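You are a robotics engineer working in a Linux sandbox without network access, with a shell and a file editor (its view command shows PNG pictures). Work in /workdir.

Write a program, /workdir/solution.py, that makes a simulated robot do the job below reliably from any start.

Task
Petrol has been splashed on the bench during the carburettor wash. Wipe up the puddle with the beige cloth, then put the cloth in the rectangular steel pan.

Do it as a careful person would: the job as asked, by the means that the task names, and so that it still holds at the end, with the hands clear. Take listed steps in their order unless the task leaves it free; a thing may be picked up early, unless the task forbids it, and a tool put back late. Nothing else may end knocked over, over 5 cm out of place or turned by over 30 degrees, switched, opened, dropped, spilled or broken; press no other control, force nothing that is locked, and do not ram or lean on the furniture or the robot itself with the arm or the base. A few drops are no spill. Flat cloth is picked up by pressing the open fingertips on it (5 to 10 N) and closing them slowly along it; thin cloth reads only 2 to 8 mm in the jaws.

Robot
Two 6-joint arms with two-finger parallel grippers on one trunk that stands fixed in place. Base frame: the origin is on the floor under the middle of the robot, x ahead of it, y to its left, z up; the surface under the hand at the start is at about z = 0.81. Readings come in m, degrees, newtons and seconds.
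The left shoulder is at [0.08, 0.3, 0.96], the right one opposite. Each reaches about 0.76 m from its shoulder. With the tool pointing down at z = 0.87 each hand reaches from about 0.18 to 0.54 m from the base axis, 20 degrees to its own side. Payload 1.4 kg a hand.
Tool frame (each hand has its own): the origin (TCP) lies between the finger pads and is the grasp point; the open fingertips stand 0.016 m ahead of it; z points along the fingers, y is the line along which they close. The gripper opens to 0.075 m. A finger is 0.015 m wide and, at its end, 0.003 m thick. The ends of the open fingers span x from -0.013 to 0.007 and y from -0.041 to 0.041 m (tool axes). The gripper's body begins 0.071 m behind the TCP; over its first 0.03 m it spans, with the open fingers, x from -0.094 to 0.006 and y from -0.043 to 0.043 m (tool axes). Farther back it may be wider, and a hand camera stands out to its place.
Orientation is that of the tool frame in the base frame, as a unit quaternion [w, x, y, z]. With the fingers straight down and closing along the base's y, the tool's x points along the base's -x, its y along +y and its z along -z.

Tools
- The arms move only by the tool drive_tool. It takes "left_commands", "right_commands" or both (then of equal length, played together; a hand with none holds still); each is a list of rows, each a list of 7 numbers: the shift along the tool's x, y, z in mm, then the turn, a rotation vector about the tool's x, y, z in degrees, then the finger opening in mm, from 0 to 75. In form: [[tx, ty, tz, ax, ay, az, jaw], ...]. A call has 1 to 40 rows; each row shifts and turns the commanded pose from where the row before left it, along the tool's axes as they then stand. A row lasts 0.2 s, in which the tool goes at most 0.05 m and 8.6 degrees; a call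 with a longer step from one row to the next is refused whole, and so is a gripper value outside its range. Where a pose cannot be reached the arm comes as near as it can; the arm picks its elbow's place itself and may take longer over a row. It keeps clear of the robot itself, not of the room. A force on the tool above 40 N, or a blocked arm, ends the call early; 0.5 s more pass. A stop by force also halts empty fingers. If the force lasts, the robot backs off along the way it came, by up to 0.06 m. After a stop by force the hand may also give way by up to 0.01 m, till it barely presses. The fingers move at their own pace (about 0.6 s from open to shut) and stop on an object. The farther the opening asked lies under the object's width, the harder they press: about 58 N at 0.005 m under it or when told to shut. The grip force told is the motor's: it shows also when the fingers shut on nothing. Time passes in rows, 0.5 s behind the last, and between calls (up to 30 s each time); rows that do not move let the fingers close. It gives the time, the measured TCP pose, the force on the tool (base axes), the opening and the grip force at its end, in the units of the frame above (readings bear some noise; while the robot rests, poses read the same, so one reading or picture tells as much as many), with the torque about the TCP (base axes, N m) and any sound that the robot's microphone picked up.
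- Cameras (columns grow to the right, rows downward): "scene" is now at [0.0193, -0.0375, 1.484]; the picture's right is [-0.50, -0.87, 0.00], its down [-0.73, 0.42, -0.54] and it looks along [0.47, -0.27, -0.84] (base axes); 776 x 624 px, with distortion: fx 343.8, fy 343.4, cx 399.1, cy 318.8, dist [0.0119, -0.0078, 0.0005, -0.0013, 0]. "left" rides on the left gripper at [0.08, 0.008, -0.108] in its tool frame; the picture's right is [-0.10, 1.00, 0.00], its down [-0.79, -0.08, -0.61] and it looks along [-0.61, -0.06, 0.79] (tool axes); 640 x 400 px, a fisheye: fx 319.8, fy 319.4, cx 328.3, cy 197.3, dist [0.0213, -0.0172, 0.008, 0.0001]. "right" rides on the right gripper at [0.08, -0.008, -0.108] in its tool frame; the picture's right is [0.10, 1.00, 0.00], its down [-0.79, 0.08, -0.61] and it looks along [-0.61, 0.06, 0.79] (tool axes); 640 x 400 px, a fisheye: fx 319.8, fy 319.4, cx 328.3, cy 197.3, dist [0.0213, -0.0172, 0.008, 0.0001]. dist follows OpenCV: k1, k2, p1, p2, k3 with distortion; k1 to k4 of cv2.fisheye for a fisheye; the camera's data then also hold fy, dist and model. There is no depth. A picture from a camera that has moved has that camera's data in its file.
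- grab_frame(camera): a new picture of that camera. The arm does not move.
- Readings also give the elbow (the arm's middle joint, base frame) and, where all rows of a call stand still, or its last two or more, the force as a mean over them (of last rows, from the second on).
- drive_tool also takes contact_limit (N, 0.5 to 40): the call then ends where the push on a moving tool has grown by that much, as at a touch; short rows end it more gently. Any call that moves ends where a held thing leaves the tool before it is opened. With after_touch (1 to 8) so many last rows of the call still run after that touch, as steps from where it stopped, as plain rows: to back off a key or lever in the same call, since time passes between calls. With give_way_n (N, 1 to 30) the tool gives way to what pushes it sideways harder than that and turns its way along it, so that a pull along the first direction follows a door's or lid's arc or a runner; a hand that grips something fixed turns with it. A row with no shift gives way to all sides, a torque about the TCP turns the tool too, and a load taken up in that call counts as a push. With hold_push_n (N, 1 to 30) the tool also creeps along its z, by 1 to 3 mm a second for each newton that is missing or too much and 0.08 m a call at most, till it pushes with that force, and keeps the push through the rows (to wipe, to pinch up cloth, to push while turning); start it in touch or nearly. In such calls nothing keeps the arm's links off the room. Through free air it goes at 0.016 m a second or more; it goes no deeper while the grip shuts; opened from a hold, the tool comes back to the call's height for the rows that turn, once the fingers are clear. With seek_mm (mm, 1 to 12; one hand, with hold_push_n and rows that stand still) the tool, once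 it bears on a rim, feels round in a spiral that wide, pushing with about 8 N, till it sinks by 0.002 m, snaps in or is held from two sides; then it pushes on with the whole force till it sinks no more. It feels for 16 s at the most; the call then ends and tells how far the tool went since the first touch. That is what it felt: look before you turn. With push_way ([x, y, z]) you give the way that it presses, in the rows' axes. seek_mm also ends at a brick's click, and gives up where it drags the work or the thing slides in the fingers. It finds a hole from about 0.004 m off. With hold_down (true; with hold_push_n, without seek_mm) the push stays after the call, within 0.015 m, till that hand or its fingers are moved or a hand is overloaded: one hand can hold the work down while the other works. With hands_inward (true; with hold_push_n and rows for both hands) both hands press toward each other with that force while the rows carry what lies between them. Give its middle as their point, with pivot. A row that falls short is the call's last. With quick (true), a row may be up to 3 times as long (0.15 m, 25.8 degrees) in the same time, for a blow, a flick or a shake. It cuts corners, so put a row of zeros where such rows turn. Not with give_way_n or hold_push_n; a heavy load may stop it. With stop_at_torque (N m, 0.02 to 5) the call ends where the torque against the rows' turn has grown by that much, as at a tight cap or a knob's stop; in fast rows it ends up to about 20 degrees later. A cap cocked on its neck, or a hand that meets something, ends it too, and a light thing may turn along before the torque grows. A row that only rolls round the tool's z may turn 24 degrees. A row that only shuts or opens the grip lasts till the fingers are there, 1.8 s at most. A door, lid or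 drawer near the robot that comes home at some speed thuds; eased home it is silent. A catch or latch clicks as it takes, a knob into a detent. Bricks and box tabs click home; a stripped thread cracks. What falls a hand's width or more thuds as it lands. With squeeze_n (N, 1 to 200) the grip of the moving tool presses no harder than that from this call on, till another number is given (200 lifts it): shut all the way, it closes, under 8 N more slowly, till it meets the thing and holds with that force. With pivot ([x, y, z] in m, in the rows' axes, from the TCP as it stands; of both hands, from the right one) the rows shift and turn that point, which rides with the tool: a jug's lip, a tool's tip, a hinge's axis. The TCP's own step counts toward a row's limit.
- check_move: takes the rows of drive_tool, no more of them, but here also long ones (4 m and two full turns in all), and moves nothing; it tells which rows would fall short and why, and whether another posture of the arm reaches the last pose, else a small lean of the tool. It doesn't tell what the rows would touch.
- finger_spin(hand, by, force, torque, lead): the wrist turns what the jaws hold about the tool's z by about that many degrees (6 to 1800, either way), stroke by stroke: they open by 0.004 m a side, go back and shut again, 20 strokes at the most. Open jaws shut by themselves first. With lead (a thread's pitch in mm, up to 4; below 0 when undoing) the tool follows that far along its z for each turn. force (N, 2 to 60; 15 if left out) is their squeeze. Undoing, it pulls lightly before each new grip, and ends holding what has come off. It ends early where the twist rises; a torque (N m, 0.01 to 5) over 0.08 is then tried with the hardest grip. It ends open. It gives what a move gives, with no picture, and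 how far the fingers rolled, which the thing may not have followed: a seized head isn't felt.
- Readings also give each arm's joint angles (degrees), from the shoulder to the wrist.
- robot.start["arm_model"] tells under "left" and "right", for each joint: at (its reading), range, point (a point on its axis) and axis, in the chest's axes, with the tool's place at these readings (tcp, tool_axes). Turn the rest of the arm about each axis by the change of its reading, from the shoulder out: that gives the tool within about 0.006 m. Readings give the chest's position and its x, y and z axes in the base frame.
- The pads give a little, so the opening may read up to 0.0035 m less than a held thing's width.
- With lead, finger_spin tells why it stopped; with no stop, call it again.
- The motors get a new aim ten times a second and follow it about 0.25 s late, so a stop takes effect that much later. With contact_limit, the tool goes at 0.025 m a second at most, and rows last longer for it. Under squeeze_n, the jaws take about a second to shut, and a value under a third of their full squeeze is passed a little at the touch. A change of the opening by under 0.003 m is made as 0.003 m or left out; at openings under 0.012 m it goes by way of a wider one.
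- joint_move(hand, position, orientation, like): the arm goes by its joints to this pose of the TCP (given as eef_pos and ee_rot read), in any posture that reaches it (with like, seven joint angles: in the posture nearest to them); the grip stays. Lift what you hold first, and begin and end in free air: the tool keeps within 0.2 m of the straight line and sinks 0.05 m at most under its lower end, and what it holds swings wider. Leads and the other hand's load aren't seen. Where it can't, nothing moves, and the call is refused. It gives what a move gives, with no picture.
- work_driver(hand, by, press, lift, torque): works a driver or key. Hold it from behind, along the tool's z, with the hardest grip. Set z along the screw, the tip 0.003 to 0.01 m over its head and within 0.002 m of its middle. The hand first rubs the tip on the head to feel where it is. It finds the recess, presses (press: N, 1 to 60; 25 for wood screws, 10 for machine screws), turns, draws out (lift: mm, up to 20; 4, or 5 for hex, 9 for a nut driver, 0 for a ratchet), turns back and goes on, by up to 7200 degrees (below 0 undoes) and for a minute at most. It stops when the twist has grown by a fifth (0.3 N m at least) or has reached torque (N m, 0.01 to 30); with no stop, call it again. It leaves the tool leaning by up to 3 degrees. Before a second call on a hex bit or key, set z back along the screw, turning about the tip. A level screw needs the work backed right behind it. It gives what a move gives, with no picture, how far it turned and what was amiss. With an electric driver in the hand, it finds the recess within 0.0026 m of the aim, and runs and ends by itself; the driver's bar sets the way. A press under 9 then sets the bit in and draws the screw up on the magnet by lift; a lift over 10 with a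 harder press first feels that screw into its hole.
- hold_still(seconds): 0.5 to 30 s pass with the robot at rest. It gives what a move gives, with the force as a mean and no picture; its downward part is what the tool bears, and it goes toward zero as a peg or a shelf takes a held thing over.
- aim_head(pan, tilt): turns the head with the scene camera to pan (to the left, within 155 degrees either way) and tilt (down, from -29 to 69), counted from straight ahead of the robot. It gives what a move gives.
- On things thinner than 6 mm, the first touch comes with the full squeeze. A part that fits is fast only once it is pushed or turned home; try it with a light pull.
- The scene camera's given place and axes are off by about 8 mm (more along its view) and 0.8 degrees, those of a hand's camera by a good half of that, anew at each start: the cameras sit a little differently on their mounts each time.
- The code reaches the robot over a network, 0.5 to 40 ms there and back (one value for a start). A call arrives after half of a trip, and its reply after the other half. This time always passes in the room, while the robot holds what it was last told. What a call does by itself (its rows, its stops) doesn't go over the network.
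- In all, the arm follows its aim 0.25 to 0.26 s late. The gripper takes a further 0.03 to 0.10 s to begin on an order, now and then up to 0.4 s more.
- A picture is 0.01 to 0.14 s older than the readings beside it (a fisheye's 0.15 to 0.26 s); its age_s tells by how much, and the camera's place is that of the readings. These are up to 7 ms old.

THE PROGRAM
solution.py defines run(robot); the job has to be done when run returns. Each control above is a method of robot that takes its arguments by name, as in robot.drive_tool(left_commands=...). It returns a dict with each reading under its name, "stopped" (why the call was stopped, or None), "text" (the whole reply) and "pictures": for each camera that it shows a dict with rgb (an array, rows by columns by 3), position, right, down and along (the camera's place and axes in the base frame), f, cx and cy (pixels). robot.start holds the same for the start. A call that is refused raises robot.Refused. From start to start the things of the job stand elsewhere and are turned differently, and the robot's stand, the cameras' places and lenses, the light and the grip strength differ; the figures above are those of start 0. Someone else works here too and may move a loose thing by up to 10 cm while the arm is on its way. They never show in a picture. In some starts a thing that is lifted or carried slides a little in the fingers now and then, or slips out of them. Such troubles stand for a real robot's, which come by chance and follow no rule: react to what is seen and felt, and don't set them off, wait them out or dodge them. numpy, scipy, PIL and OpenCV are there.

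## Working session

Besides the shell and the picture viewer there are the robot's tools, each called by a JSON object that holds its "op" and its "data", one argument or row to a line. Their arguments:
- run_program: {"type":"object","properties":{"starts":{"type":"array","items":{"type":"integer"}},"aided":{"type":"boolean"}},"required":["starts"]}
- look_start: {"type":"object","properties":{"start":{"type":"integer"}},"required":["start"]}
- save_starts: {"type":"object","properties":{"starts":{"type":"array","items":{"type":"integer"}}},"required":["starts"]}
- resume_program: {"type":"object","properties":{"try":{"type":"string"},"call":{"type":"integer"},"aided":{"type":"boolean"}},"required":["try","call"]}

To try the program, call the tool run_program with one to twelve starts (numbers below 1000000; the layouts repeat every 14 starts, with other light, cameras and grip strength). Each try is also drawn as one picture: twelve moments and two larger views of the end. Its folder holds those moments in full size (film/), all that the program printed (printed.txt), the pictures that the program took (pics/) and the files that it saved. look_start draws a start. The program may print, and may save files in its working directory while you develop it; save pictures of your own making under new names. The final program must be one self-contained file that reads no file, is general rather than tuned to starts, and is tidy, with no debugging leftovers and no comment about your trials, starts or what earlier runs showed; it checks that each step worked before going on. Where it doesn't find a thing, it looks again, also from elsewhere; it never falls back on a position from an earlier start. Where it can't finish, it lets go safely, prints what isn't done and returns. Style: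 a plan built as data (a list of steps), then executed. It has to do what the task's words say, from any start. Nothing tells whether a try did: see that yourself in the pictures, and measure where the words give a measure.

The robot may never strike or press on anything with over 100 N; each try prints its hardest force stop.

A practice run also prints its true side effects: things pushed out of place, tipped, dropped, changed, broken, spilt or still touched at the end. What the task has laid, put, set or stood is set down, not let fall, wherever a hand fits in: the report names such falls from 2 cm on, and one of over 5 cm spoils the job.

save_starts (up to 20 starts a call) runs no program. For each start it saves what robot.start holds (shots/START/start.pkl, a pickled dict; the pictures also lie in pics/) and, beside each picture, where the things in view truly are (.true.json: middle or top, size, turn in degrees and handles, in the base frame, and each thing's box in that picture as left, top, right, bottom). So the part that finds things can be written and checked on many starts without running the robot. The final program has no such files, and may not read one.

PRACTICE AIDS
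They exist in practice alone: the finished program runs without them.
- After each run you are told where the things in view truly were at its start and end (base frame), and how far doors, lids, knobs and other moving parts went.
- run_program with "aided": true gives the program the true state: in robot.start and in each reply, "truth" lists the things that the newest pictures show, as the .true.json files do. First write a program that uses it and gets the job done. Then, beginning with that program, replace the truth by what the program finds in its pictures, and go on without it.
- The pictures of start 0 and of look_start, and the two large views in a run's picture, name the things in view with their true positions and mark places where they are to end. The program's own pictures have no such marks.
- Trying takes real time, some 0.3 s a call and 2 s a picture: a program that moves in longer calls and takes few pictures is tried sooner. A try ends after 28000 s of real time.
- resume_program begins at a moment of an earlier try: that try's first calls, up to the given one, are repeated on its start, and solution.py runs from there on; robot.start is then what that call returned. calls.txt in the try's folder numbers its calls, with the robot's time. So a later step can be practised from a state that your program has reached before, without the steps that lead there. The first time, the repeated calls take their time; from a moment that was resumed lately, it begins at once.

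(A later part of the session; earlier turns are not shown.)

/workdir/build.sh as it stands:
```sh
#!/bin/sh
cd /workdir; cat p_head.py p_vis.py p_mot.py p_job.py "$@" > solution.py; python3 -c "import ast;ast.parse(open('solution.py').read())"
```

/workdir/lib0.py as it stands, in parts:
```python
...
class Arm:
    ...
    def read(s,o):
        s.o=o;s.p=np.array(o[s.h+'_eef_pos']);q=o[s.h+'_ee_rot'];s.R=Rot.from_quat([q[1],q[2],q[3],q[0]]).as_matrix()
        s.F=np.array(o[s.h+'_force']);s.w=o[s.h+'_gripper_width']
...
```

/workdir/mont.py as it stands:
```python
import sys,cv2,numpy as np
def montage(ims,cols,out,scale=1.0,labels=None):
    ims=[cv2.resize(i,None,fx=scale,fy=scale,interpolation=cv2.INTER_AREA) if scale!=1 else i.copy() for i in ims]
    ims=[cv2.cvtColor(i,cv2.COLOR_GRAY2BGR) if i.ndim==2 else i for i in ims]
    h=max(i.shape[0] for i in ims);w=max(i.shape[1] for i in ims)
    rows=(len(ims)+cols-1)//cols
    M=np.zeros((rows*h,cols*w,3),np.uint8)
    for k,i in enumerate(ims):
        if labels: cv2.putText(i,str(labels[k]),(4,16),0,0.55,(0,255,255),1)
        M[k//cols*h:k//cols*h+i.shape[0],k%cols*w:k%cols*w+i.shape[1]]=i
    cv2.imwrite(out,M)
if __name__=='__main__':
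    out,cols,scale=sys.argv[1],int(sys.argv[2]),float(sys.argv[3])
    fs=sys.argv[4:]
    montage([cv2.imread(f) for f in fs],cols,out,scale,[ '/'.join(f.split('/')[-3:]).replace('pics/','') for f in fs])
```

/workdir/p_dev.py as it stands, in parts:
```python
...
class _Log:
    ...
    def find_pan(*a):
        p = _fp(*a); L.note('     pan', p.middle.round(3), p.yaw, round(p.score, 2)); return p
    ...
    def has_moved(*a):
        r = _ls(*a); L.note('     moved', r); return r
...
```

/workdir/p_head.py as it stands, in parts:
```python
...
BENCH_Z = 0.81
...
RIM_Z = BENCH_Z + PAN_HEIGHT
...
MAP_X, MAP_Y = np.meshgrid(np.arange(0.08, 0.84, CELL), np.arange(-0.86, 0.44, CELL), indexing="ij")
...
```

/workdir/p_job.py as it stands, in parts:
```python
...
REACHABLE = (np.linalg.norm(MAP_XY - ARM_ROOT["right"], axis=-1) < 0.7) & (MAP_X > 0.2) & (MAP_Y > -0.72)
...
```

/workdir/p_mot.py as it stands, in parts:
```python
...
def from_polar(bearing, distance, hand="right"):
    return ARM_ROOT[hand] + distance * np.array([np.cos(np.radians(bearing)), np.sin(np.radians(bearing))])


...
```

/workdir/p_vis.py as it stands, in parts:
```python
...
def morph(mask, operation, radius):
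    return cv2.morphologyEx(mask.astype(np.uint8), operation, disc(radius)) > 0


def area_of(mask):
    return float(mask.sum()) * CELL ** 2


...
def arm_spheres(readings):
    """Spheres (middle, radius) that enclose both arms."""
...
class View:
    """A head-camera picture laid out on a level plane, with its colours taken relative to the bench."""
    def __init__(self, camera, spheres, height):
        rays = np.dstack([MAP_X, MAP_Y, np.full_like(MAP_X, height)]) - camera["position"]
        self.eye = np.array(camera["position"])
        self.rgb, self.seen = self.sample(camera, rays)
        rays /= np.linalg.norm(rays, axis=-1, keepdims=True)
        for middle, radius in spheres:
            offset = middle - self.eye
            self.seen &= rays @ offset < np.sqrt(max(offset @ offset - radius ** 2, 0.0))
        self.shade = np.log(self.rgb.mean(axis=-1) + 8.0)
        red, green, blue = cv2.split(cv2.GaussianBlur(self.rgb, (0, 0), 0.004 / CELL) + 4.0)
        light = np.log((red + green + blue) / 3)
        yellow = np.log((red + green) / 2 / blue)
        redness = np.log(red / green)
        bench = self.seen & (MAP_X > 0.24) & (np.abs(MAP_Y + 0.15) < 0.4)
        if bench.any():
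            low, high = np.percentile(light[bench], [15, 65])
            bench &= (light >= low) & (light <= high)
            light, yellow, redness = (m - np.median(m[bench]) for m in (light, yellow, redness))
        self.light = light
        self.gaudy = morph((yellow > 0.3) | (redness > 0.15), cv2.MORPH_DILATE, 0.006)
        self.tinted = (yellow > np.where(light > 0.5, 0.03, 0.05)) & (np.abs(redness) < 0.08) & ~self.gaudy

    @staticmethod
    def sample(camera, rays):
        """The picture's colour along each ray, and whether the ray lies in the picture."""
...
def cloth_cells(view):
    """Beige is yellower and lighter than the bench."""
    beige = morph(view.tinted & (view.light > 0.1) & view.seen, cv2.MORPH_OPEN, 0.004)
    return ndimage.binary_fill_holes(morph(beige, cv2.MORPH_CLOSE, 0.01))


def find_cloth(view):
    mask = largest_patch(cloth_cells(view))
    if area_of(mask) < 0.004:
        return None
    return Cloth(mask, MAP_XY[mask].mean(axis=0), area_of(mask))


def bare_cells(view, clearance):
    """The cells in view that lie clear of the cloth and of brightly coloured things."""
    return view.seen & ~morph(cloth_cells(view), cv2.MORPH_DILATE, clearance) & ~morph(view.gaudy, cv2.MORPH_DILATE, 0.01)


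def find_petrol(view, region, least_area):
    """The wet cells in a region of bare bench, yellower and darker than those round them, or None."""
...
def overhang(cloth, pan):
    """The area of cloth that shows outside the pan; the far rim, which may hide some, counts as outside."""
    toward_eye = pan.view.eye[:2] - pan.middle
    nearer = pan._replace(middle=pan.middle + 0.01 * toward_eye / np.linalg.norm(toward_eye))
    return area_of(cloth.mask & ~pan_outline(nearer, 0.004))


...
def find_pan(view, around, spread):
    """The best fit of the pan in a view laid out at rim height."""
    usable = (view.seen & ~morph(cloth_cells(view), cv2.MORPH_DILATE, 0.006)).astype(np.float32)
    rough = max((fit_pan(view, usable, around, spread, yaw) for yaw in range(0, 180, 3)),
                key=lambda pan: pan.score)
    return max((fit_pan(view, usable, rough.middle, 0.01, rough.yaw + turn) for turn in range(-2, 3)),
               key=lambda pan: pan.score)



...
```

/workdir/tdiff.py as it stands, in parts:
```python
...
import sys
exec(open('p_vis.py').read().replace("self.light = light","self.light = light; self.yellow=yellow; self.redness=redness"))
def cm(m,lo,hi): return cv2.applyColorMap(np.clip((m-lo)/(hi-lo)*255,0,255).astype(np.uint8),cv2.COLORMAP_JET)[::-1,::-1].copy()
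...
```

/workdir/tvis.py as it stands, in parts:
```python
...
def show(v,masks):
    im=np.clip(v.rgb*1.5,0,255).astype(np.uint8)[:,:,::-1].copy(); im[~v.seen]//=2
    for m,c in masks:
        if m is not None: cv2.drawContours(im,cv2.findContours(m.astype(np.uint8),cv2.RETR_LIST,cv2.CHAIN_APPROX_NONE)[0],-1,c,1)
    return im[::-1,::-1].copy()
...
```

View /workdir/viz/a.png

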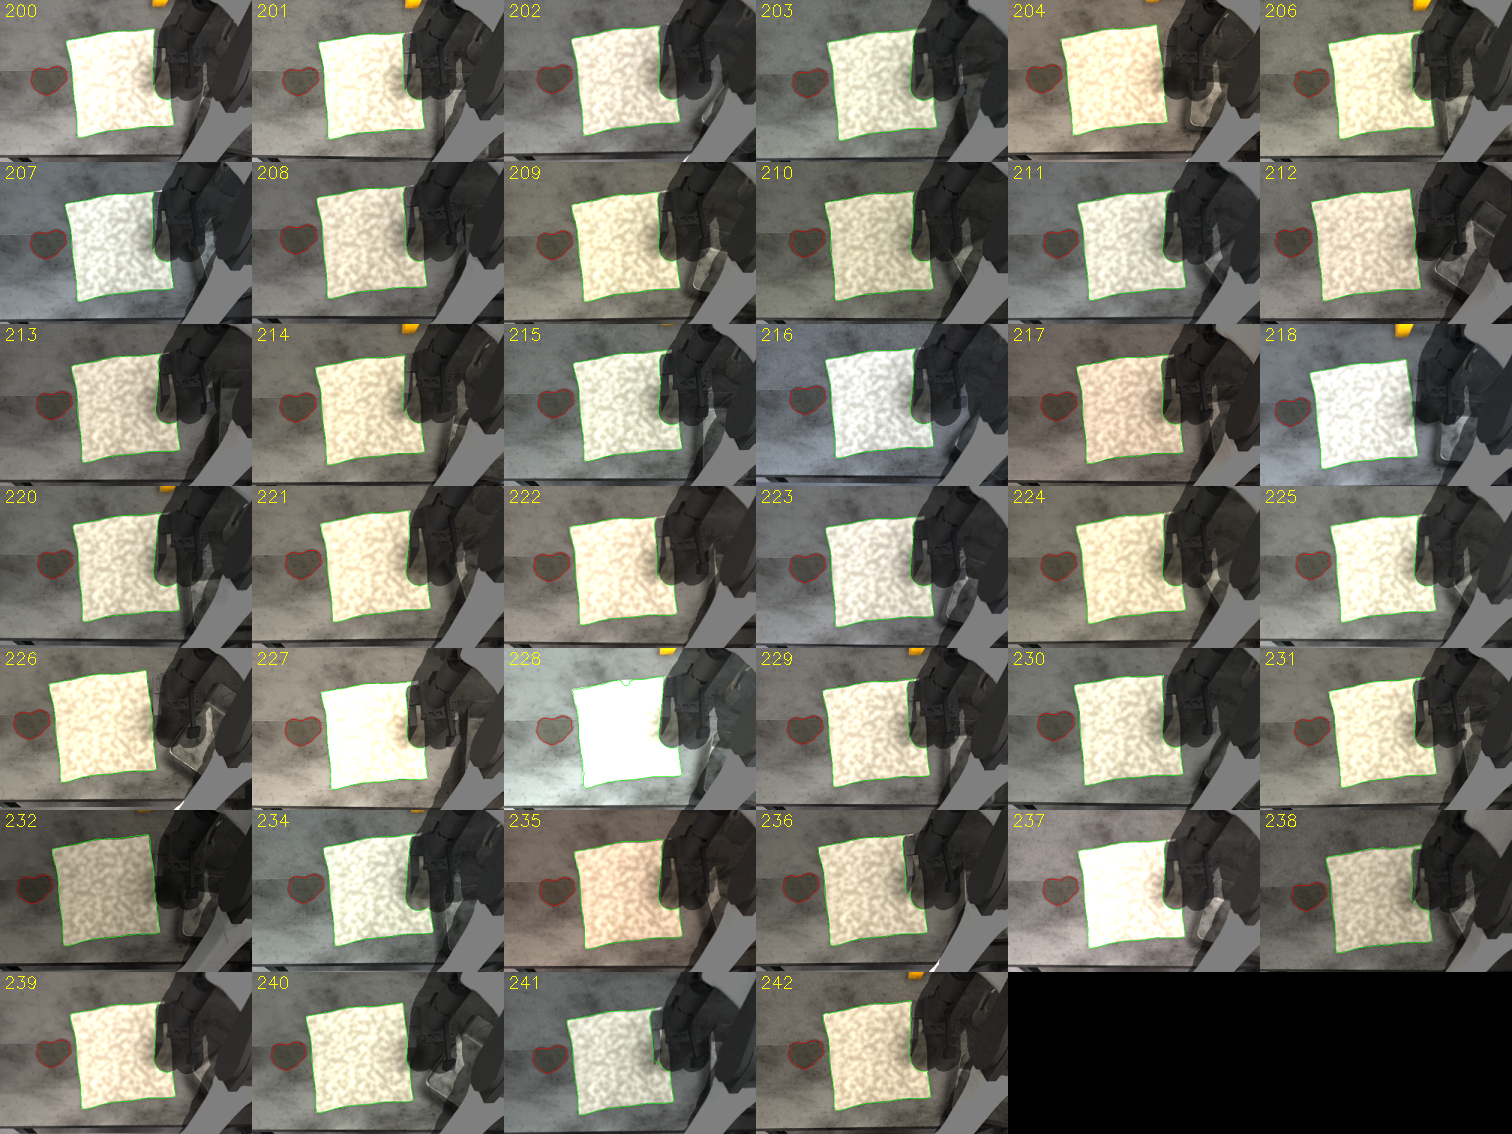

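```bash
cd /workdir && cat > tgain.py <<'E'
from tvis import *
import multiprocessing as mp
exec(open('p_mot.py').read()); exec(open('p_job.py').read())
def gain(cam,g): return {**cam,'rgb':np.clip(np.asarray(cam['rgb'],float)*g,0,255).astype(np.uint8)}
def one(r):
    cv2.setNumThreads(1)
    P=pickle.load(open(r+'/pics.pkl','rb')); s=r[5:]+'\n'
    v=View(P[1]['pictures']['scene'],arm_spheres(P[1]),BENCH_Z); c=find_cloth(v); base=v.rgb[morph(c.mask,cv2.MORPH_ERODE,0.02)].mean(0)
    s+=f'  base {base.round()}\n'
    for top in (None,90,240,260,290,320):
        g=1 if top is None else top/base.max()
        V=lambda k,h: View(gain(P[k]['pictures']['scene'],g),arm_spheres(P[k]),h)
        vb=V(1,BENCH_Z); c=find_cloth(vb); w=find_petrol(vb,REACHABLE&bare_cells(vb,0.01)&(MAP_Y>-0.33),0.001)
        p=find_pan(V(1,RIM_Z),from_polar(0,0.34),0.36)
        v2=V(2,BENCH_Z); ch=-1
        if c is not None:
            changed = morph((cloth_cells(v2) ^ c.mask) & v2.seen, cv2.MORPH_OPEN, 0.008); ch=area_of(changed & morph(c.mask, cv2.MORPH_DILATE, 0.12))
        ve=V(-1,RIM_Z); ce=find_cloth(ve)
        v3=V(3,BENCH_Z); left=find_petrol(v3,morph(w, cv2.MORPH_DILATE, 0.1)&bare_cells(v3,0.04),0.0001) if w is not None else None
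        s+=f"  top {top} cloth {None if c is None else round(c.area,4)} changed {ch*1e4:.0f} wet {None if w is None else round(area_of(w)*1e4)} left {None if left is None else area_of(left)*1e4} pan {p.middle.round(3)} {p.score:.2f} moved {[bool(has_moved(p,V(k,RIM_Z))) for k in range(4,len(P))]} end cloth {None if ce is None else (round(ce.area,4), round(overhang(ce,p)*1e4,1))}\n"
    return s
if __name__=='__main__':
    for s in mp.Pool(4).map(one,sorted(glob.glob('runs/012*'))): print(s,end='')
E
python3 tgain.py
```

```text
012_start42
  base [157. 142. 120.]
  top None cloth 0.1051 changed 0 wet 78 left None pan [ 0.367 -0.52 ] 0.99 moved [False, False, False] end cloth (0.0182, 0.0)
  top 90 cloth 0.1051 changed 0 wet 78 left None pan [ 0.367 -0.52 ] 0.99 moved [False, False, False] end cloth (0.0182, 0.0)
  top 240 cloth 0.1049 changed 0 wet 80 left None pan [ 0.368 -0.521] 0.99 moved [False, False, False] end cloth (0.0182, 0.0)
  top 260 cloth 0.1019 changed 0 wet 80 left None pan [ 0.368 -0.521] 0.99 moved [False, False, False] end cloth (0.0182, 0.0)
  top 290 cloth 0.0243 changed 459 wet 80 left None pan [ 0.368 -0.521] 0.99 moved [False, False, False] end cloth (0.0141, 0.0)
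  top 320 cloth None changed -10000 wet 81 left None pan [ 0.368 -0.521] 0.99 moved [False, False, False] end cloth (0.0081, 0.0)
012_start43
  base [170. 165. 149.]
  top None cloth 0.099 changed 3 wet 74 left None pan [ 0.36 -0.51] 0.99 moved [False, False, False] end cloth (0.015, 0.0)
  top 90 cloth 0.0988 changed 3 wet 73 left None pan [ 0.36 -0.51] 0.99 moved [False, False, False] end cloth (0.0149, 0.0)
  top 240 cloth 0.0989 changed 3 wet 75 left None pan [ 0.36 -0.51] 0.99 moved [False, False, False] end cloth (0.0151, 0.0)
  top 260 cloth 0.0956 changed 0 wet 75 left None pan [ 0.36 -0.51] 0.99 moved [False, False, False] end cloth (0.0151, 0.0)
  top 290 cloth 0.0041 changed 420 wet 75 left None pan [ 0.36 -0.51] 0.99 moved [False, False, False] end cloth (0.0115, 0.0)
  top 320 cloth None changed -10000 wet 75 left None pan [ 0.361 -0.509] 0.99 moved [False, False, False] end cloth (0.006, 0.0)
012_start44
  base [171. 180. 168.]
  top None cloth 0.106 changed 0 wet 76 left None pan [ 0.401 -0.46 ] 0.99 moved [False, False, False] end cloth (0.0201, 0.0)
  top 90 cloth 0.1056 changed 0 wet 75 left None pan [ 0.401 -0.46 ] 0.99 moved [False, False, False] end cloth (0.02, 0.0)
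  top 240 cloth 0.1059 changed 0 wet 77 left None pan [ 0.401 -0.46 ] 0.99 moved [False, False, False] end cloth (0.0202, 0.0)
  top 260 cloth 0.104 changed 0 wet 77 left None pan [ 0.401 -0.46 ] 1.00 moved [False, False, False] end cloth (0.0202, 0.0)
  top 290 cloth None changed -10000 wet 77 left None pan [ 0.401 -0.46 ] 1.00 moved [False, False, False] end cloth (0.0177, 0.0)
  top 320 cloth None changed -10000 wet 77 left None pan [ 0.401 -0.46 ] 0.99 moved [False, False, False] end cloth (0.0105, 0.0)
012_start45
  base [162. 157. 143.]
  top None cloth 0.1021 changed 0 wet 78 left None pan [ 0.382 -0.534] 0.98 moved [False, False, False] end cloth (0.0197, 0.0)
  top 90 cloth 0.1018 changed 0 wet 76 left None pan [ 0.382 -0.534] 0.98 moved [False, False, False] end cloth (0.0195, 0.0)
  top 240 cloth 0.1018 changed 0 wet 79 left None pan [ 0.382 -0.534] 0.99 moved [False, False, False] end cloth (0.0198, 0.0)
  top 260 cloth 0.0984 changed 0 wet 78 left None pan [ 0.382 -0.534] 0.99 moved [False, False, False] end cloth (0.0195, 0.0)
  top 290 cloth 0.0167 changed 447 wet 79 left None pan [ 0.382 -0.534] 0.99 moved [False, False, False] end cloth (0.0176, 0.0)
  top 320 cloth None changed -10000 wet 79 left None pan [ 0.382 -0.534] 0.99 moved [False, False, False] end cloth (0.0145, 0.0)
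012_start46
  base [155. 150. 128.]
  top None cloth 0.1069 changed 0 wet 84 left None pan [ 0.299 -0.527] 0.83 moved [False, False, False] end cloth (0.0215, 0.0)
  top 90 cloth 0.1067 changed 0 wet 83 left None pan [ 0.299 -0.527] 0.82 moved [False, False, False] end cloth (0.0216, 0.0)
  top 240 cloth 0.1066 changed 0 wet 85 left None pan [ 0.299 -0.527] 0.83 moved [False, False, False] end cloth (0.0215, 0.0)
  top 260 cloth 0.1025 changed 0 wet 85 left None pan [ 0.299 -0.527] 0.83 moved [False, False, False] end cloth (0.0212, 0.0)
  top 290 cloth None changed -10000 wet 85 left None pan [ 0.299 -0.527] 0.83 moved [False, False, False] end cloth (0.0181, 0.0)
  top 320 cloth None changed -10000 wet 85 left None pan [ 0.299 -0.527] 0.83 moved [False, False, False] end cloth (0.005, 0.0)
012_start47
  base [185. 166. 140.]
  top None cloth 0.1083 changed 0 wet 83 left None pan [ 0.326 -0.484] 0.93 moved [False, False, False] end cloth (0.019, 0.0)
  top 90 cloth 0.1082 changed 0 wet 83 left None pan [ 0.326 -0.484] 0.93 moved [False, False, False] end cloth (0.0192, 0.0)
  top 240 cloth 0.1078 changed 0 wet 84 left None pan [ 0.326 -0.484] 0.93 moved [False, False, False] end cloth (0.019, 0.0)
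  top 260 cloth 0.1033 changed 0 wet 84 left None pan [ 0.326 -0.484] 0.93 moved [False, False, False] end cloth (0.0189, 0.0)
  top 290 cloth 0.0085 changed 290 wet 84 left None pan [ 0.326 -0.484] 0.93 moved [False, False, False] end cloth (0.0144, 0.0)
  top 320 cloth None changed -10000 wet 84 left None pan [ 0.326 -0.484] 0.93 moved [False, False, False] end cloth (0.0079, 0.0)
012_start48
  base [150. 144. 130.]
  top None cloth 0.1104 changed 0 wet 86 left None pan [ 0.337 -0.533] 0.94 moved [False, False, False] end cloth (0.0215, 0.0)
  top 90 cloth 0.1102 changed 0 wet 85 left None pan [ 0.337 -0.533] 0.94 moved [False, False, False] end cloth (0.0213, 0.0)
  top 240 cloth 0.1103 changed 0 wet 87 left None pan [ 0.337 -0.533] 0.95 moved [False, False, False] end cloth (0.0216, 0.0)
  top 260 cloth 0.1074 changed 0 wet 87 left None pan [ 0.337 -0.533] 0.95 moved [False, False, False] end cloth (0.0215, 0.0)
  top 290 cloth 0.0181 changed 478 wet 86 left None pan [ 0.337 -0.533] 0.95 moved [False, False, False] end cloth (0.0156, 0.0)
  top 320 cloth None changed -10000 wet 87 left None pan [ 0.337 -0.533] 0.95 moved [False, False, False] end cloth (0.0056, 0.0)
012_start49
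  base [182. 171. 148.]
  top None cloth 0.111 changed 0 wet 82 left None pan [ 0.364 -0.52 ] 0.96 moved [False, False, False] end cloth (0.0203, 0.0)
  top 90 cloth 0.1109 changed 0 wet 81 left None pan [ 0.364 -0.52 ] 0.96 moved [False, False, False] end cloth (0.0202, 0.0)
  top 240 cloth 0.1107 changed 0 wet 82 left None pan [ 0.364 -0.52 ] 0.96 moved [False, False, False] end cloth (0.0201, 0.0)
  top 260 cloth 0.1067 changed 0 wet 83 left None pan [ 0.364 -0.52 ] 0.96 moved [False, False, False] end cloth (0.0192, 0.0)
  top 290 cloth 0.0056 changed 315 wet 83 left None pan [ 0.364 -0.52 ] 0.96 moved [False, False, False] end cloth (0.0125, 0.0)
  top 320 cloth None changed -10000 wet 83 left None pan [ 0.364 -0.52 ] 0.96 moved [False, False, False] end cloth (0.0049, 0.0)
```

```bash
cd /workdir && python3 - <<'E'
s = open('p_vis.py').read()
s = s.replace('''        self.tinted = (yellow > np.where(light > 0.5, 0.03, 0.05)) & (np.abs(redness) < 0.08) & ~self.gaudy
''', '''        tinted = (yellow > np.where(light > 0.5, 0.03, 0.05)) & (np.abs(redness) < 0.08)
        bleached = (np.minimum(red, green) > 245.0) & (light > 0.5)  # overexposed cloth loses its tint
        self.tinted = (tinted | bleached) & ~self.gaudy
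''')
s = s.replace("key=lambda pan: pan.score)\n\n\n\ndef has_moved", "key=lambda pan: pan.score)\n\n\ndef has_moved")
open('p_vis.py','w').write(s)
E
python3 tgain.py | grep -v -E "top (90|240) "; python3 tshots.py | grep -E "^22[78]"
```

```text
012_start42
  base [157. 142. 120.]
  top None cloth 0.1051 changed 0 wet 78 left None pan [ 0.367 -0.52 ] 0.99 moved [False, False, False] end cloth (0.0182, 0.0)
  top 260 cloth 0.1029 changed 0 wet 80 left None pan [ 0.368 -0.521] 0.99 moved [False, False, False] end cloth (0.0182, 0.0)
  top 290 cloth 0.0965 changed 0 wet 80 left None pan [ 0.368 -0.521] 0.99 moved [False, False, False] end cloth (0.0171, 0.0)
  top 320 cloth 0.0956 changed 0 wet 81 left None pan [ 0.368 -0.521] 0.99 moved [False, False, False] end cloth (0.016, 0.0)
012_start43
  base [170. 165. 149.]
  top None cloth 0.099 changed 3 wet 74 left None pan [ 0.36 -0.51] 0.99 moved [False, False, False] end cloth (0.015, 0.0)
  top 260 cloth 0.0966 changed 0 wet 75 left None pan [ 0.36 -0.51] 0.99 moved [False, False, False] end cloth (0.0151, 0.0)
  top 290 cloth 0.0915 changed 0 wet 75 left None pan [ 0.36 -0.51] 0.99 moved [False, False, False] end cloth (0.0142, 0.0)
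  top 320 cloth 0.0912 changed 7 wet 75 left None pan [ 0.361 -0.509] 0.99 moved [False, False, False] end cloth (0.0131, 0.0)
012_start44
  base [171. 180. 168.]
  top None cloth 0.106 changed 0 wet 76 left None pan [ 0.401 -0.46 ] 0.99 moved [False, False, False] end cloth (0.0201, 0.0)
  top 260 cloth 0.1048 changed 0 wet 77 left None pan [ 0.401 -0.46 ] 1.00 moved [False, False, False] end cloth (0.0202, 0.0)
  top 290 cloth 0.0992 changed 0 wet 77 left None pan [ 0.401 -0.46 ] 1.00 moved [False, False, False] end cloth (0.0199, 0.0)
  top 320 cloth 0.0982 changed 0 wet 77 left None pan [ 0.401 -0.46 ] 0.99 moved [False, False, False] end cloth (0.0195, 0.0)
012_start45
  base [162. 157. 143.]
  top None cloth 0.1021 changed 0 wet 78 left None pan [ 0.382 -0.534] 0.98 moved [False, False, False] end cloth (0.0197, 0.0)
  top 260 cloth 0.0993 changed 0 wet 78 left None pan [ 0.382 -0.534] 0.99 moved [False, False, False] end cloth (0.0195, 0.0)
  top 290 cloth 0.0944 changed 0 wet 79 left None pan [ 0.382 -0.534] 0.99 moved [False, False, False] end cloth (0.0187, 0.0)
  top 320 cloth 0.0938 changed 0 wet 79 left None pan [ 0.382 -0.534] 0.99 moved [False, False, False] end cloth (0.0182, 0.0)
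012_start46
  base [155. 150. 128.]
  top None cloth 0.1069 changed 0 wet 84 left None pan [ 0.299 -0.527] 0.83 moved [False, False, False] end cloth (0.0215, 0.0)
  top 260 cloth 0.1038 changed 0 wet 85 left None pan [ 0.299 -0.527] 0.83 moved [False, False, False] end cloth (0.0212, 0.0)
  top 290 cloth 0.0987 changed 0 wet 85 left None pan [ 0.299 -0.527] 0.83 moved [False, False, False] end cloth (0.0199, 0.0)
  top 320 cloth 0.0983 changed 0 wet 85 left None pan [ 0.299 -0.527] 0.83 moved [False, False, False] end cloth (0.0189, 0.0)
012_start47
  base [185. 166. 140.]
  top None cloth 0.1083 changed 0 wet 83 left None pan [ 0.326 -0.484] 0.93 moved [False, False, False] end cloth (0.019, 0.0)
  top 260 cloth 0.1044 changed 0 wet 84 left None pan [ 0.326 -0.484] 0.93 moved [False, False, False] end cloth (0.0189, 0.0)
  top 290 cloth 0.0991 changed 0 wet 84 left None pan [ 0.326 -0.484] 0.93 moved [False, False, False] end cloth (0.0174, 0.0)
  top 320 cloth 0.0989 changed 0 wet 84 left None pan [ 0.326 -0.484] 0.93 moved [False, False, False] end cloth (0.0172, 0.0)
012_start48
  base [150. 144. 130.]
  top None cloth 0.1104 changed 0 wet 86 left None pan [ 0.337 -0.533] 0.94 moved [False, False, False] end cloth (0.0215, 0.0)
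  top 260 cloth 0.1082 changed 0 wet 87 left None pan [ 0.337 -0.533] 0.95 moved [False, False, False] end cloth (0.0215, 0.0)
  top 290 cloth 0.1024 changed 0 wet 86 left None pan [ 0.337 -0.533] 0.95 moved [False, False, False] end cloth (0.0199, 0.0)
  top 320 cloth 0.1016 changed 0 wet 87 left None pan [ 0.337 -0.533] 0.95 moved [False, False, False] end cloth (0.0192, 0.0)
012_start49
  base [182. 171. 148.]
  top None cloth 0.111 changed 0 wet 82 left None pan [ 0.364 -0.52 ] 0.96 moved [False, False, False] end cloth (0.0203, 0.0)
  top 260 cloth 0.1077 changed 0 wet 83 left None pan [ 0.364 -0.52 ] 0.96 moved [False, False, False] end cloth (0.0194, 0.0)
  top 290 cloth 0.1022 changed 0 wet 83 left None pan [ 0.364 -0.52 ] 0.96 moved [False, False, False] end cloth (0.0183, 0.0)
  top 320 cloth 0.1018 changed 0 wet 83 left None pan [ 0.364 -0.52 ] 0.96 moved [False, False, False] end cloth (0.0179, 0.0)
227 L 3 cloth ([0.427, -0.157], 0.0958) rgb [215. 198. 168.] bench [96. 91. 82.] yel 0.088 red 0.034 | wet ([0.442, 0.07], 85) | pan err [-184.  -27.] 0.48
228 L 4 cloth ([0.438, -0.159], 0.0984) rgb [235. 236. 214.] bench [108. 113. 109.] yel 0.089 red 0.043 | wet ([0.447, 0.072], 85) | pan err [ -9. 249.] 0.47
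```

```bash
cd /workdir && ./build.sh p_dev.py p_exp.py
```

```text
(no output)
```

{"op": "run_program", "data": {
  "starts": [11,66,58,56,57,69,61,64]
}}

```text
start 11: the program ran to its end; ended at 149 s after 70 calls; force stops 0; side effects: none; picture: runs/015_start11/film.png
truly, at the start (base frame, m): microfibre cloth middle [0.441, -0.171, 0.813], its own corners [[0.254, -0.026, 0.816], [0.296, -0.347, 0.813], [0.617, -0.31, 0.817], [0.575, 0.01, 0.813]], 100% lying open; steel drain pan middle [0.371, -0.503, 0.84], turned 16.0 degrees; vice screw bar middle [0.367, 0.385, 0.856], turned to 0.0 degrees (shut 0.0, open 200.0); vice jaw middle [0.442, 0.385, 0.88], slid to 0.0 (shut 0.0, open 0.08); water jug middle [0.649, -0.52, 0.915], turned 110.0 degrees; yellow fuse tub middle [0.819, -0.3, 0.835], turned -90.0 degrees
truly, at the end (base frame, m): microfibre cloth middle [0.377, -0.489, 0.839], its own corners [[0.417, -0.524, 0.818], [0.392, -0.474, 0.832], [0.439, -0.436, 0.817], [0.346, -0.499, 0.816]], 24% lying open; steel drain pan middle [0.371, -0.503, 0.84], turned 16.0 degrees; vice screw bar middle [0.367, 0.385, 0.856], turned to 0.0 degrees (shut 0.0, open 200.0); vice jaw middle [0.442, 0.385, 0.88], slid to 0.0 (shut 0.0, open 0.08)
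truly, parts that move: vice screw bar turns from 0 (shut) to 200 (open) degrees: 0 at the start, 0 to 0 on the way, 0 at the end; vice jaw slides from 0 (shut) to 80 (open) mm: 0 at the start, 0 to 0 on the way, 0 at the end; choke lever turns from 0 (shut) to 60 (open) degrees: 0 at the start, 0 to 0 on the way, 0 at the end
EXP rim
puddle 0.008288
put the cloth in the pan: 63 square cm of the cloth lie outside the pan
Done: the puddle is wiped up and the cloth lies in the pan.

start 66: the program ran to its end; ended at 132 s after 71 calls; force stops 0; side effects: none; picture: runs/015_start66/film.png
truly, at the start (base frame, m): microfibre cloth middle [0.441, -0.171, 0.813], its own corners [[0.254, -0.026, 0.816], [0.296, -0.347, 0.813], [0.617, -0.31, 0.817], [0.575, 0.01, 0.813]], 100% lying open; steel drain pan middle [0.32, -0.489, 0.84], turned 95.0 degrees; vice screw bar middle [0.367, 0.385, 0.856], turned to 0.0 degrees (shut 0.0, open 200.0); vice jaw middle [0.442, 0.385, 0.88], slid to 0.0 (shut 0.0, open 0.08); water jug middle [0.541, -0.52, 0.915], turned 110.0 degrees; yellow fuse tub middle [0.711, -0.3, 0.835], turned -90.0 degrees
truly, at the end (base frame, m): microfibre cloth middle [0.371, -0.517, 0.844], its own corners [[0.374, -0.571, 0.83], [0.328, -0.481, 0.822], [0.347, -0.578, 0.83], [0.378, -0.576, 0.822]], 16% lying open; steel drain pan middle [0.337, -0.487, 0.84], turned 96.0 degrees; vice screw bar middle [0.367, 0.385, 0.856], turned to 0.0 degrees (shut 0.0, open 200.0); vice jaw middle [0.442, 0.385, 0.88], slid to 0.0 (shut 0.0, open 0.08); water jug middle [0.554, -0.527, 0.915], turned 111.0 degrees
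truly, parts that move: vice screw bar turns from 0 (shut) to 200 (open) degrees: 0 at the start, 0 to 0 on the way, 0 at the end; vice jaw slides from 0 (shut) to 80 (open) mm: 0 at the start, 0 to 0 on the way, 0 at the end; choke lever turns from 0 (shut) to 60 (open) degrees: 0 at the start, 0 to 0 on the way, 0 at the end
EXP rim
puddle 0.008196
put the cloth in the pan: 45 square cm of the cloth lie outside the pan
Done: the puddle is wiped up and the cloth lies in the pan.

start 58: the program ran to its end; ended at 238 s after 110 calls; force stops 0; side effects: none; picture: runs/015_start58/film.png
truly, at the start (base frame, m): microfibre cloth middle [0.441, -0.121, 0.813], its own corners [[0.254, 0.024, 0.816], [0.296, -0.297, 0.813], [0.617, -0.26, 0.817], [0.575, 0.06, 0.813]], 100% lying open; steel drain pan middle [0.383, -0.46, 0.84], turned 145.0 degrees; vice screw bar middle [0.367, 0.435, 0.856], turned to 0.0 degrees (shut 0.0, open 200.0); vice jaw middle [0.442, 0.435, 0.88], slid to 0.0 (shut 0.0, open 0.08); water jug middle [0.758, -0.47, 0.915], turned 110.0 degrees
truly, at the end (base frame, m): microfibre cloth middle [0.355, -0.461, 0.84], its own corners [[0.332, -0.432, 0.816], [0.261, -0.431, 0.823], [0.307, -0.463, 0.82], [0.342, -0.517, 0.816]], 18% lying open; steel drain pan middle [0.383, -0.46, 0.84], turned 146.0 degrees; vice screw bar middle [0.367, 0.435, 0.856], turned to 0.0 degrees (shut 0.0, open 200.0); vice jaw middle [0.442, 0.435, 0.88], slid to 0.0 (shut 0.0, open 0.08)
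truly, parts that move: vice screw bar turns from 0 (shut) to 200 (open) degrees: 0 at the start, 0 to 0 on the way, 0 at the end; vice jaw slides from 0 (shut) to 80 (open) mm: 0 at the start, 0 to 0 on the way, 0 at the end; choke lever turns from 0 (shut) to 60 (open) degrees: 0 at the start, 0 to 0 on the way, 0 at the end
EXP drop_puddle
puddle 0.00822
pick up the cloth: the cloth has been moved
pick up the cloth: the cloth has been moved
pick up the cloth: the cloth has been moved
pick up the cloth: the cloth has been moved
pick up the cloth: the cloth has been moved
pick up the cloth: the cloth has been moved
pick up the cloth: the cloth has been moved
dropped, width 0.0
wipe up the puddle: the cloth has slipped out of the fingers
Done: the puddle is wiped up and the cloth lies in the pan.

start 56: the program ran to its end; ended at 87 s after 41 calls; force stops 0; side effects: none; picture: runs/015_start56/film.png
truly, at the start (base frame, m): microfibre cloth middle [0.441, -0.171, 0.813], its own corners [[0.254, -0.026, 0.816], [0.296, -0.347, 0.813], [0.617, -0.31, 0.817], [0.575, 0.01, 0.813]], 100% lying open; steel drain pan middle [0.379, -0.521, 0.84], turned -61.0 degrees; vice screw bar middle [0.367, 0.385, 0.856], turned to 0.0 degrees (shut 0.0, open 200.0); vice jaw middle [0.442, 0.385, 0.88], slid to 0.0 (shut 0.0, open 0.08); water jug middle [0.699, -0.52, 0.915], turned 110.0 degrees
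truly, at the end (base frame, m): microfibre cloth middle [0.377, -0.499, 0.838], its own corners [[0.367, -0.499, 0.817], [0.326, -0.466, 0.816], [0.405, -0.549, 0.817], [0.419, -0.561, 0.829]], 22% lying open; steel drain pan middle [0.379, -0.521, 0.84], turned -61.0 degrees; vice screw bar middle [0.367, 0.385, 0.856], turned to 0.0 degrees (shut 0.0, open 200.0); vice jaw middle [0.442, 0.385, 0.88], slid to 0.0 (shut 0.0, open 0.08)
truly, parts that move: vice screw bar turns from 0 (shut) to 200 (open) degrees: 0 at the start, 0 to 0 on the way, 0 at the end; vice jaw slides from 0 (shut) to 80 (open) mm: 0 at the start, 0 to 0 on the way, 0 at the end; choke lever turns from 0 (shut) to 60 (open) degrees: 0 at the start, 0 to 0 on the way, 0 at the end
EXP hidden
forgot the puddle 0.008192
puddle 0.008159999999999999
Done: the puddle is wiped up and the cloth lies in the pan.

start 57: the program ran to its end; ended at 112 s after 54 calls; force stops 0; side effects: none; picture: runs/015_start57/film.png
truly, at the start (base frame, m): microfibre cloth middle [0.441, -0.171, 0.813], its own corners [[0.254, -0.026, 0.816], [0.296, -0.347, 0.813], [0.617, -0.31, 0.817], [0.575, 0.01, 0.813]], 100% lying open; steel drain pan middle [0.368, -0.529, 0.84], turned 127.0 degrees; vice screw bar middle [0.367, 0.385, 0.856], turned to 0.0 degrees (shut 0.0, open 200.0); vice jaw middle [0.442, 0.385, 0.88], slid to 0.0 (shut 0.0, open 0.08); water jug middle [0.685, -0.52, 0.915], turned 110.0 degrees
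truly, at the end (base frame, m): microfibre cloth middle [0.355, -0.51, 0.841], its own corners [[0.373, -0.505, 0.817], [0.359, -0.487, 0.817], [0.387, -0.535, 0.818], [0.429, -0.628, 0.821]], 20% lying open; steel drain pan middle [0.368, -0.529, 0.84], turned 127.0 degrees; vice screw bar middle [0.367, 0.385, 0.856], turned to 0.0 degrees (shut 0.0, open 200.0); vice jaw middle [0.442, 0.385, 0.88], slid to 0.0 (shut 0.0, open 0.08)
truly, parts that move: vice screw bar turns from 0 (shut) to 200 (open) degrees: 0 at the start, 0 to 0 on the way, 0 at the end; vice jaw slides from 0 (shut) to 80 (open) mm: 0 at the start, 0 to 0 on the way, 0 at the end; choke lever turns from 0 (shut) to 60 (open) degrees: 0 at the start, 0 to 0 on the way, 0 at the end
EXP drop_beside
puddle 0.008187999999999999
dropped, width 0.0
put the cloth in the pan: the cloth has slipped out of the fingers
Done: the puddle is wiped up and the cloth lies in the pan.

start 69: the program ran to its end; ended at 86 s after 43 calls; force stops 0; side effects: none; picture: runs/015_start69/film.png
truly, at the start (base frame, m): microfibre cloth middle [0.441, -0.171, 0.813], its own corners [[0.254, -0.026, 0.816], [0.296, -0.347, 0.813], [0.617, -0.31, 0.817], [0.575, 0.01, 0.813]], 100% lying open; steel drain pan middle [0.327, -0.505, 0.84], turned 74.0 degrees; vice screw bar middle [0.367, 0.385, 0.856], turned to 0.0 degrees (shut 0.0, open 200.0); vice jaw middle [0.442, 0.385, 0.88], slid to 0.0 (shut 0.0, open 0.08); water jug middle [0.6, -0.576, 0.915], turned 110.0 degrees; yellow fuse tub middle [0.77, -0.357, 0.835], turned -90.0 degrees
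truly, at the end (base frame, m): microfibre cloth middle [0.355, -0.459, 0.84], its own corners [[0.365, -0.422, 0.817], [0.277, -0.39, 0.823], [0.368, -0.475, 0.816], [0.383, -0.501, 0.818]], 20% lying open; steel drain pan middle [0.327, -0.505, 0.84], turned 74.0 degrees; vice screw bar middle [0.367, 0.385, 0.856], turned to 0.0 degrees (shut 0.0, open 200.0); vice jaw middle [0.442, 0.385, 0.88], slid to 0.0 (shut 0.0, open 0.08)
truly, parts that move: vice screw bar turns from 0 (shut) to 200 (open) degrees: 0 at the start, 0 to 0 on the way, 0 at the end; vice jaw slides from 0 (shut) to 80 (open) mm: 0 at the start, 0 to 0 on the way, 0 at the end; choke lever turns from 0 (shut) to 60 (open) degrees: 0 at the start, 0 to 0 on the way, 0 at the end
EXP rim_end
puddle 0.008276
Done: the puddle is wiped up and the cloth lies in the pan.

start 61: the program ran to its end; ended at 135 s after 69 calls; force stops 0; side effects: none; picture: runs/015_start61/film.png
truly, at the start (base frame, m): microfibre cloth middle [0.441, -0.171, 0.813], its own corners [[0.254, -0.026, 0.816], [0.296, -0.347, 0.813], [0.617, -0.31, 0.817], [0.575, 0.01, 0.813]], 100% lying open; steel drain pan middle [0.313, -0.48, 0.84], turned 0.0 degrees; vice screw bar middle [0.367, 0.385, 0.856], turned to 0.0 degrees (shut 0.0, open 200.0); vice jaw middle [0.442, 0.385, 0.88], slid to 0.0 (shut 0.0, open 0.08); water jug middle [0.553, -0.52, 0.915], turned 110.0 degrees; yellow fuse tub middle [0.723, -0.3, 0.835], turned -90.0 degrees
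truly, at the end (base frame, m): microfibre cloth middle [0.303, -0.498, 0.84], its own corners [[0.231, -0.475, 0.817], [0.266, -0.512, 0.816], [0.338, -0.468, 0.817], [0.306, -0.438, 0.819]], 22% lying open; steel drain pan middle [0.313, -0.48, 0.84], turned 0.0 degrees; vice screw bar middle [0.367, 0.385, 0.856], turned to 0.0 degrees (shut 0.0, open 200.0); vice jaw middle [0.442, 0.385, 0.88], slid to 0.0 (shut 0.0, open 0.08); water jug middle [0.553, -0.52, 0.915], turned 110.0 degrees
truly, parts that move: vice screw bar turns from 0 (shut) to 200 (open) degrees: 0 at the start, 0 to 0 on the way, 0 at the end; vice jaw slides from 0 (shut) to 80 (open) mm: 0 at the start, 0 to 0 on the way, 0 at the end; choke lever turns from 0 (shut) to 60 (open) degrees: 0 at the start, 0 to 0 on the way, 0 at the end
EXP rim
puddle 0.008527999999999999
put the cloth in the pan: 23 square cm of the cloth lie outside the pan
Done: the puddle is wiped up and the cloth lies in the pan.

start 64: the program ran to its end; ended at 99 s after 48 calls; force stops 0; side effects: none; picture: runs/015_start64/film.png
truly, at the start (base frame, m): microfibre cloth middle [0.441, -0.121, 0.813], its own corners [[0.254, 0.024, 0.816], [0.296, -0.297, 0.813], [0.617, -0.26, 0.817], [0.575, 0.06, 0.813]], 100% lying open; steel drain pan middle [0.344, -0.482, 0.84], turned 84.0 degrees; vice screw bar middle [0.367, 0.435, 0.856], turned to 0.0 degrees (shut 0.0, open 200.0); vice jaw middle [0.442, 0.435, 0.88], slid to 0.0 (shut 0.0, open 0.08); water jug middle [0.551, -0.47, 0.915], turned 110.0 degrees; yellow fuse tub middle [0.721, -0.25, 0.835], turned -90.0 degrees
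truly, at the end (base frame, m): microfibre cloth middle [0.338, -0.482, 0.84], its own corners [[0.272, -0.489, 0.817], [0.271, -0.448, 0.817], [0.273, -0.507, 0.819], [0.307, -0.561, 0.819]], 22% lying open; steel drain pan middle [0.344, -0.482, 0.84], turned 84.0 degrees; vice screw bar middle [0.367, 0.435, 0.856], turned to 0.0 degrees (shut 0.0, open 200.0); vice jaw middle [0.442, 0.435, 0.88], slid to 0.0 (shut 0.0, open 0.08); water jug middle [0.551, -0.47, 0.915], turned 110.0 degrees
truly, parts that move: vice screw bar turns from 0 (shut) to 200 (open) degrees: 0 at the start, 0 to 0 on the way, 0 at the end; vice jaw slides from 0 (shut) to 80 (open) mm: 0 at the start, 0 to 0 on the way, 0 at the end; choke lever turns from 0 (shut) to 60 (open) degrees: 0 at the start, 0 to 0 on the way, 0 at the end
EXP miss
puddle 0.00806
pick up the cloth: the fingers didn't get the cloth
Done: the puddle is wiped up and the cloth lies in the pan.
```

```bash
cd /workdir && head -50 runs/015_start58/log.txt | cut -c1-150 && cat > t58.py <<'E'
from tvis import *
exec(open('p_mot.py').read()); exec(open('p_job.py').read())
P=pickle.load(open(sys.argv[1]+'/pics.pkl','rb')); ims=[];lab=[]
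for k in map(int,sys.argv[2:]):
    v=View(P[k]['pictures']['scene'],arm_spheres(P[k]),BENCH_Z); c=find_cloth(v)
    v2=View(P[k+1]['pictures']['scene'],arm_spheres(P[k+1]),BENCH_Z); c2=cloth_cells(v2)
    ch=morph((c2 ^ c.mask) & v2.seen, cv2.MORPH_OPEN, 0.008)& morph(c.mask, cv2.MORPH_DILATE, 0.12)
    print(k,P[k]['who'],P[k+1]['who'],c.area,area_of(ch))
    sh=lambda v,m:(show(v,m)[40:360,100:520]*0.75).astype(np.uint8)
    ims+=[sh(v,[(c.mask,(0,255,0))]),sh(v2,[(c2,(0,255,0)),(ch,(0,0,255))]),cv2.resize(np.asarray(P[k+1]['pictures']['scene']['rgb'])[:,:,::-1],(420,320))]; lab+=[str(k),str(k+1),'raw']
montage(ims,3,'viz/a.png',1.15,lab)
E
python3 t58.py runs/015_start58 1 3 15
```

```text
1 dp=[-1, 0, -4] da=[0, 1, 0] t=1.5 follow<move<rise l n=4  p=[0.3965, 0.2995, 0.986] F=[0.3, 1.1, -2.5] w=0.075 q=[0.0, 19.1, 0.0, 80.1, 75.4, 89.8, 
2 dp=[2, 1, 0] da=[0, 0, 0] t=3.4 follow<move<park_left_arm l n=7  p=[0.2261, 0.4162, 1.0] F=[-0.3, 0.6, -1.2] w=0.075 q=[-34.8, -11.2, 0.0, 109.3, 75
3 dp=[1, 0, -5] da=[0, 1, 0] t=5.4 follow<move<rise r n=7  p=[0.3983, -0.2978, 1.0748] F=[-3.2, -0.3, -5.5] w=0.075 q=[0.3, 7.1, 0.0, 75.4, 75.2, 90.0
4 dp=[2, -3, 0] da=[0, 0, 0] t=8.3 follow<move<search r n=12  p=[0.1708, -0.5722, 1.0803] F=[0.8, -1.6, 1.3] w=0.075 q=[-67.8, -3.0, 0.0, 84.6, 75.2, 
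5 head {'pan': -25.0, 'tilt': 60.0}
6 picture 0 search<find_puddle
     pan [ 0.378 -0.451] 146.0 0.99
7 dp=[2, -3, 0] da=[0, 0, 0] t=11.7 follow<move<search r n=1  p=[0.1706, -0.5721, 1.0802] F=[1.5, -1.3, 2.0] w=0.075 q=[-67.8, -3.0, 0.0, 84.6, 75.2, 
8 picture 1 search<pick_up_cloth
     moved False
9 dp=[-2, -2, 1] da=[0, 0, 0] t=16.2 follow<move<pick_up_cloth r n=18  p=[0.4356, -0.112, 1.0812] F=[-9.6, -3.9, -8.2] w=0.075 q=[26.5, 23.1, 0.0, 54.
10 dp=[2, 1, 6] da=[0, -1, 0] t=18.3 follow<move<pick_up_cloth r n=8  p=[0.4403, -0.1087, 0.8659] F=[4.7, 4.8, 1.0] w=0.075 q=[26.8, 47.8, 0.0, 62.9, 
11 picture 2 pick_up_cloth<run
12 dp=[0, 0, -7] da=[0, 1, 0] t=20.7 follow<move<rise r n=8  p=[0.4406, -0.1089, 1.073] F=[9.4, 3.0, 5.9] w=0.075 q=[26.6, 24.1, 0.0, 54.7, 74.3, 90.0
13 dp=[1, -3, -1] da=[1, 0, 0] t=24.8 follow<move<search r n=18  p=[0.17, -0.5723, 1.0793] F=[1.6, -0.3, -0.2] w=0.075 q=[-67.8, -3.0, 0.0, 84.8, 75.2
14 picture 3 search<pick_up_cloth
     moved False
15 dp=[0, -1, 0] da=[0, 0, 0] t=29.2 follow<move<pick_up_cloth r n=18  p=[0.4381, -0.1111, 1.0803] F=[-7.2, -4.2, -6.2] w=0.075 q=[26.5, 23.7, 0.0, 53
16 dp=[2, 1, 8] da=[0, -1, 0] t=31.3 follow<move<pick_up_cloth r n=8  p=[0.4397, -0.1089, 0.8677] F=[1.3, 1.2, 2.8] w=0.075 q=[26.8, 47.2, 0.0, 63.6, 
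17 picture 4 pick_up_cloth<run
18 dp=[2, 1, -6] da=[0, 1, 0] t=33.6 follow<move<rise r n=8  p=[0.4416, -0.1084, 1.0738] F=[-0.7, -0.7, -3.0] w=0.075 q=[26.5, 25.4, 0.0, 52.4, 76.0, 
19 dp=[4, -3, 0] da=[0, 0, 0] t=37.8 follow<move<search r n=18  p=[0.1722, -0.5717, 1.0796] F=[1.8, -2.7, 3.2] w=0.075 q=[-67.3, -3.0, 0.0, 84.9, 75.0
20 picture 5 search<pick_up_cloth
     moved False
21 dp=[0, -1, 1] da=[0, 0, 0] t=42.2 follow<move<pick_up_cloth r n=18  p=[0.4377, -0.1109, 1.0812] F=[-8.9, -5.7, -8.1] w=0.075 q=[26.6, 23.8, 0.0, 53
22 dp=[2, 1, 7] da=[0, -1, 0] t=44.3 follow<move<pick_up_cloth r n=8  p=[0.4398, -0.1091, 0.8672] F=[-2.2, -1.7, 3.2] w=0.075 q=[26.8, 47.4, 0.0, 63.3
23 picture 6 pick_up_cloth<run
24 dp=[3, 1, -8] da=[0, 1, 0] t=46.7 follow<move<rise r n=8  p=[0.4428, -0.1084, 1.0723] F=[-0.5, -0.2, -3.4] w=0.075 q=[26.6, 25.9, 0.0, 52.0, 76.1, 
25 dp=[2, -3, -1] da=[0, 0, 0] t=50.8 follow<move<search r n=18  p=[0.1706, -0.5718, 1.079] F=[2.0, -2.1, 1.1] w=0.075 q=[-67.6, -3.2, 0.0, 85.2, 74.8
26 picture 7 search<pick_up_cloth
     moved False
27 dp=[0, -1, 1] da=[0, 0, 0] t=55.2 follow<move<pick_up_cloth r n=18  p=[0.4378, -0.1113, 1.0812] F=[2.4, -0.1, 1.9] w=0.075 q=[26.5, 23.5, 0.0, 53.7
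28 dp=[2, 1, 6] da=[0, -1, 0] t=57.4 follow<move<pick_up_cloth r n=8  p=[0.4402, -0.1092, 0.8664] F=[-3.0, -1.1, 0.9] w=0.075 q=[26.8, 47.5, 0.0, 63.3
29 picture 8 pick_up_cloth<run
30 dp=[1, -1, -7] da=[0, 1, 0] t=59.7 follow<move<rise r n=8  p=[0.4411, -0.11, 1.0726] F=[-5.9, -3.0, -6.5] w=0.075 q=[26.5, 25.1, 0.0, 53.1, 75.7, 9
31 dp=[2, -3, -1] da=[0, 0, 0] t=63.9 follow<move<search r n=18  p=[0.1709, -0.5714, 1.0793] F=[2.6, -1.1, 1.8] w=0.075 q=[-67.8, -3.2, 0.0, 85.1, 75.
32 picture 9 search<pick_up_cloth
     moved False
33 dp=[-1, -2, 0] da=[0, 0, 0] t=68.2 follow<move<pick_up_cloth r n=18  p=[0.4371, -0.1118, 1.0804] F=[-0.9, 0.3, 0.4] w=0.075 q=[26.5, 23.1, 0.0, 54.
34 dp=[1, 1, 6] da=[0, -1, 0] t=70.4 follow<move<pick_up_cloth r n=8  p=[0.4389, -0.1085, 0.8663] F=[1.4, 0.0, 1.7] w=0.075 q=[26.9, 47.4, 0.0, 63.5, 
35 picture 10 pick_up_cloth<run
36 dp=[2, 0, -8] da=[0, 1, 0] t=72.7 follow<move<rise r n=8  p=[0.4409, -0.1083, 1.0721] F=[3.5, 1.3, 0.2] w=0.075 q=[26.7, 25.2, 0.0, 53.1, 75.6, 89.
37 dp=[2, -3, -2] da=[0, 0, 0] t=76.8 follow<move<search r n=18  p=[0.1707, -0.5714, 1.0782] F=[1.1, 1.8, -1.6] w=0.075 q=[-67.6, -3.2, 0.0, 85.3, 74.
38 picture 11 search<pick_up_cloth
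     moved False
39 dp=[-3, -2, 0] da=[0, 0, 0] t=81.3 follow<move<pick_up_cloth r n=18  p=[0.4352, -0.1124, 1.0803] F=[0.5, -0.4, 0.3] w=0.075 q=[26.5, 22.9, 0.0, 54.
40 dp=[2, 1, 6] da=[0, -1, 0] t=83.4 follow<move<pick_up_cloth r n=8  p=[0.44, -0.1093, 0.8664] F=[1.3, 1.9, 3.1] w=0.075 q=[26.7, 47.5, 0.0, 63.3, 68
41 picture 12 pick_up_cloth<run
42 dp=[2, 0, -6] da=[0, 0, 0] t=85.7 follow<move<rise r n=8  p=[0.4415, -0.1089, 1.0738] F=[8.5, 4.2, 5.1] w=0.075 q=[26.5, 25.0, 0.0, 53.2, 75.3, 89.
43 dp=[2, -1, -2] da=[0, 0, 0] t=89.9 follow<move<search r n=18  p=[0.1708, -0.5702, 1.0781] F=[2.5, -4.4, 4.7] w=0.075 q=[-67.6, -3.4, 0.0, 85.6, 74.
1 search<pick_up_cloth pick_up_cloth<run 0.1075 0.004136
3 search<pick_up_cloth pick_up_cloth<run 0.10756399999999999 0.004084
15 search<pick_up_cloth pick_up_cloth<run 0.10753199999999999 0.003972
```

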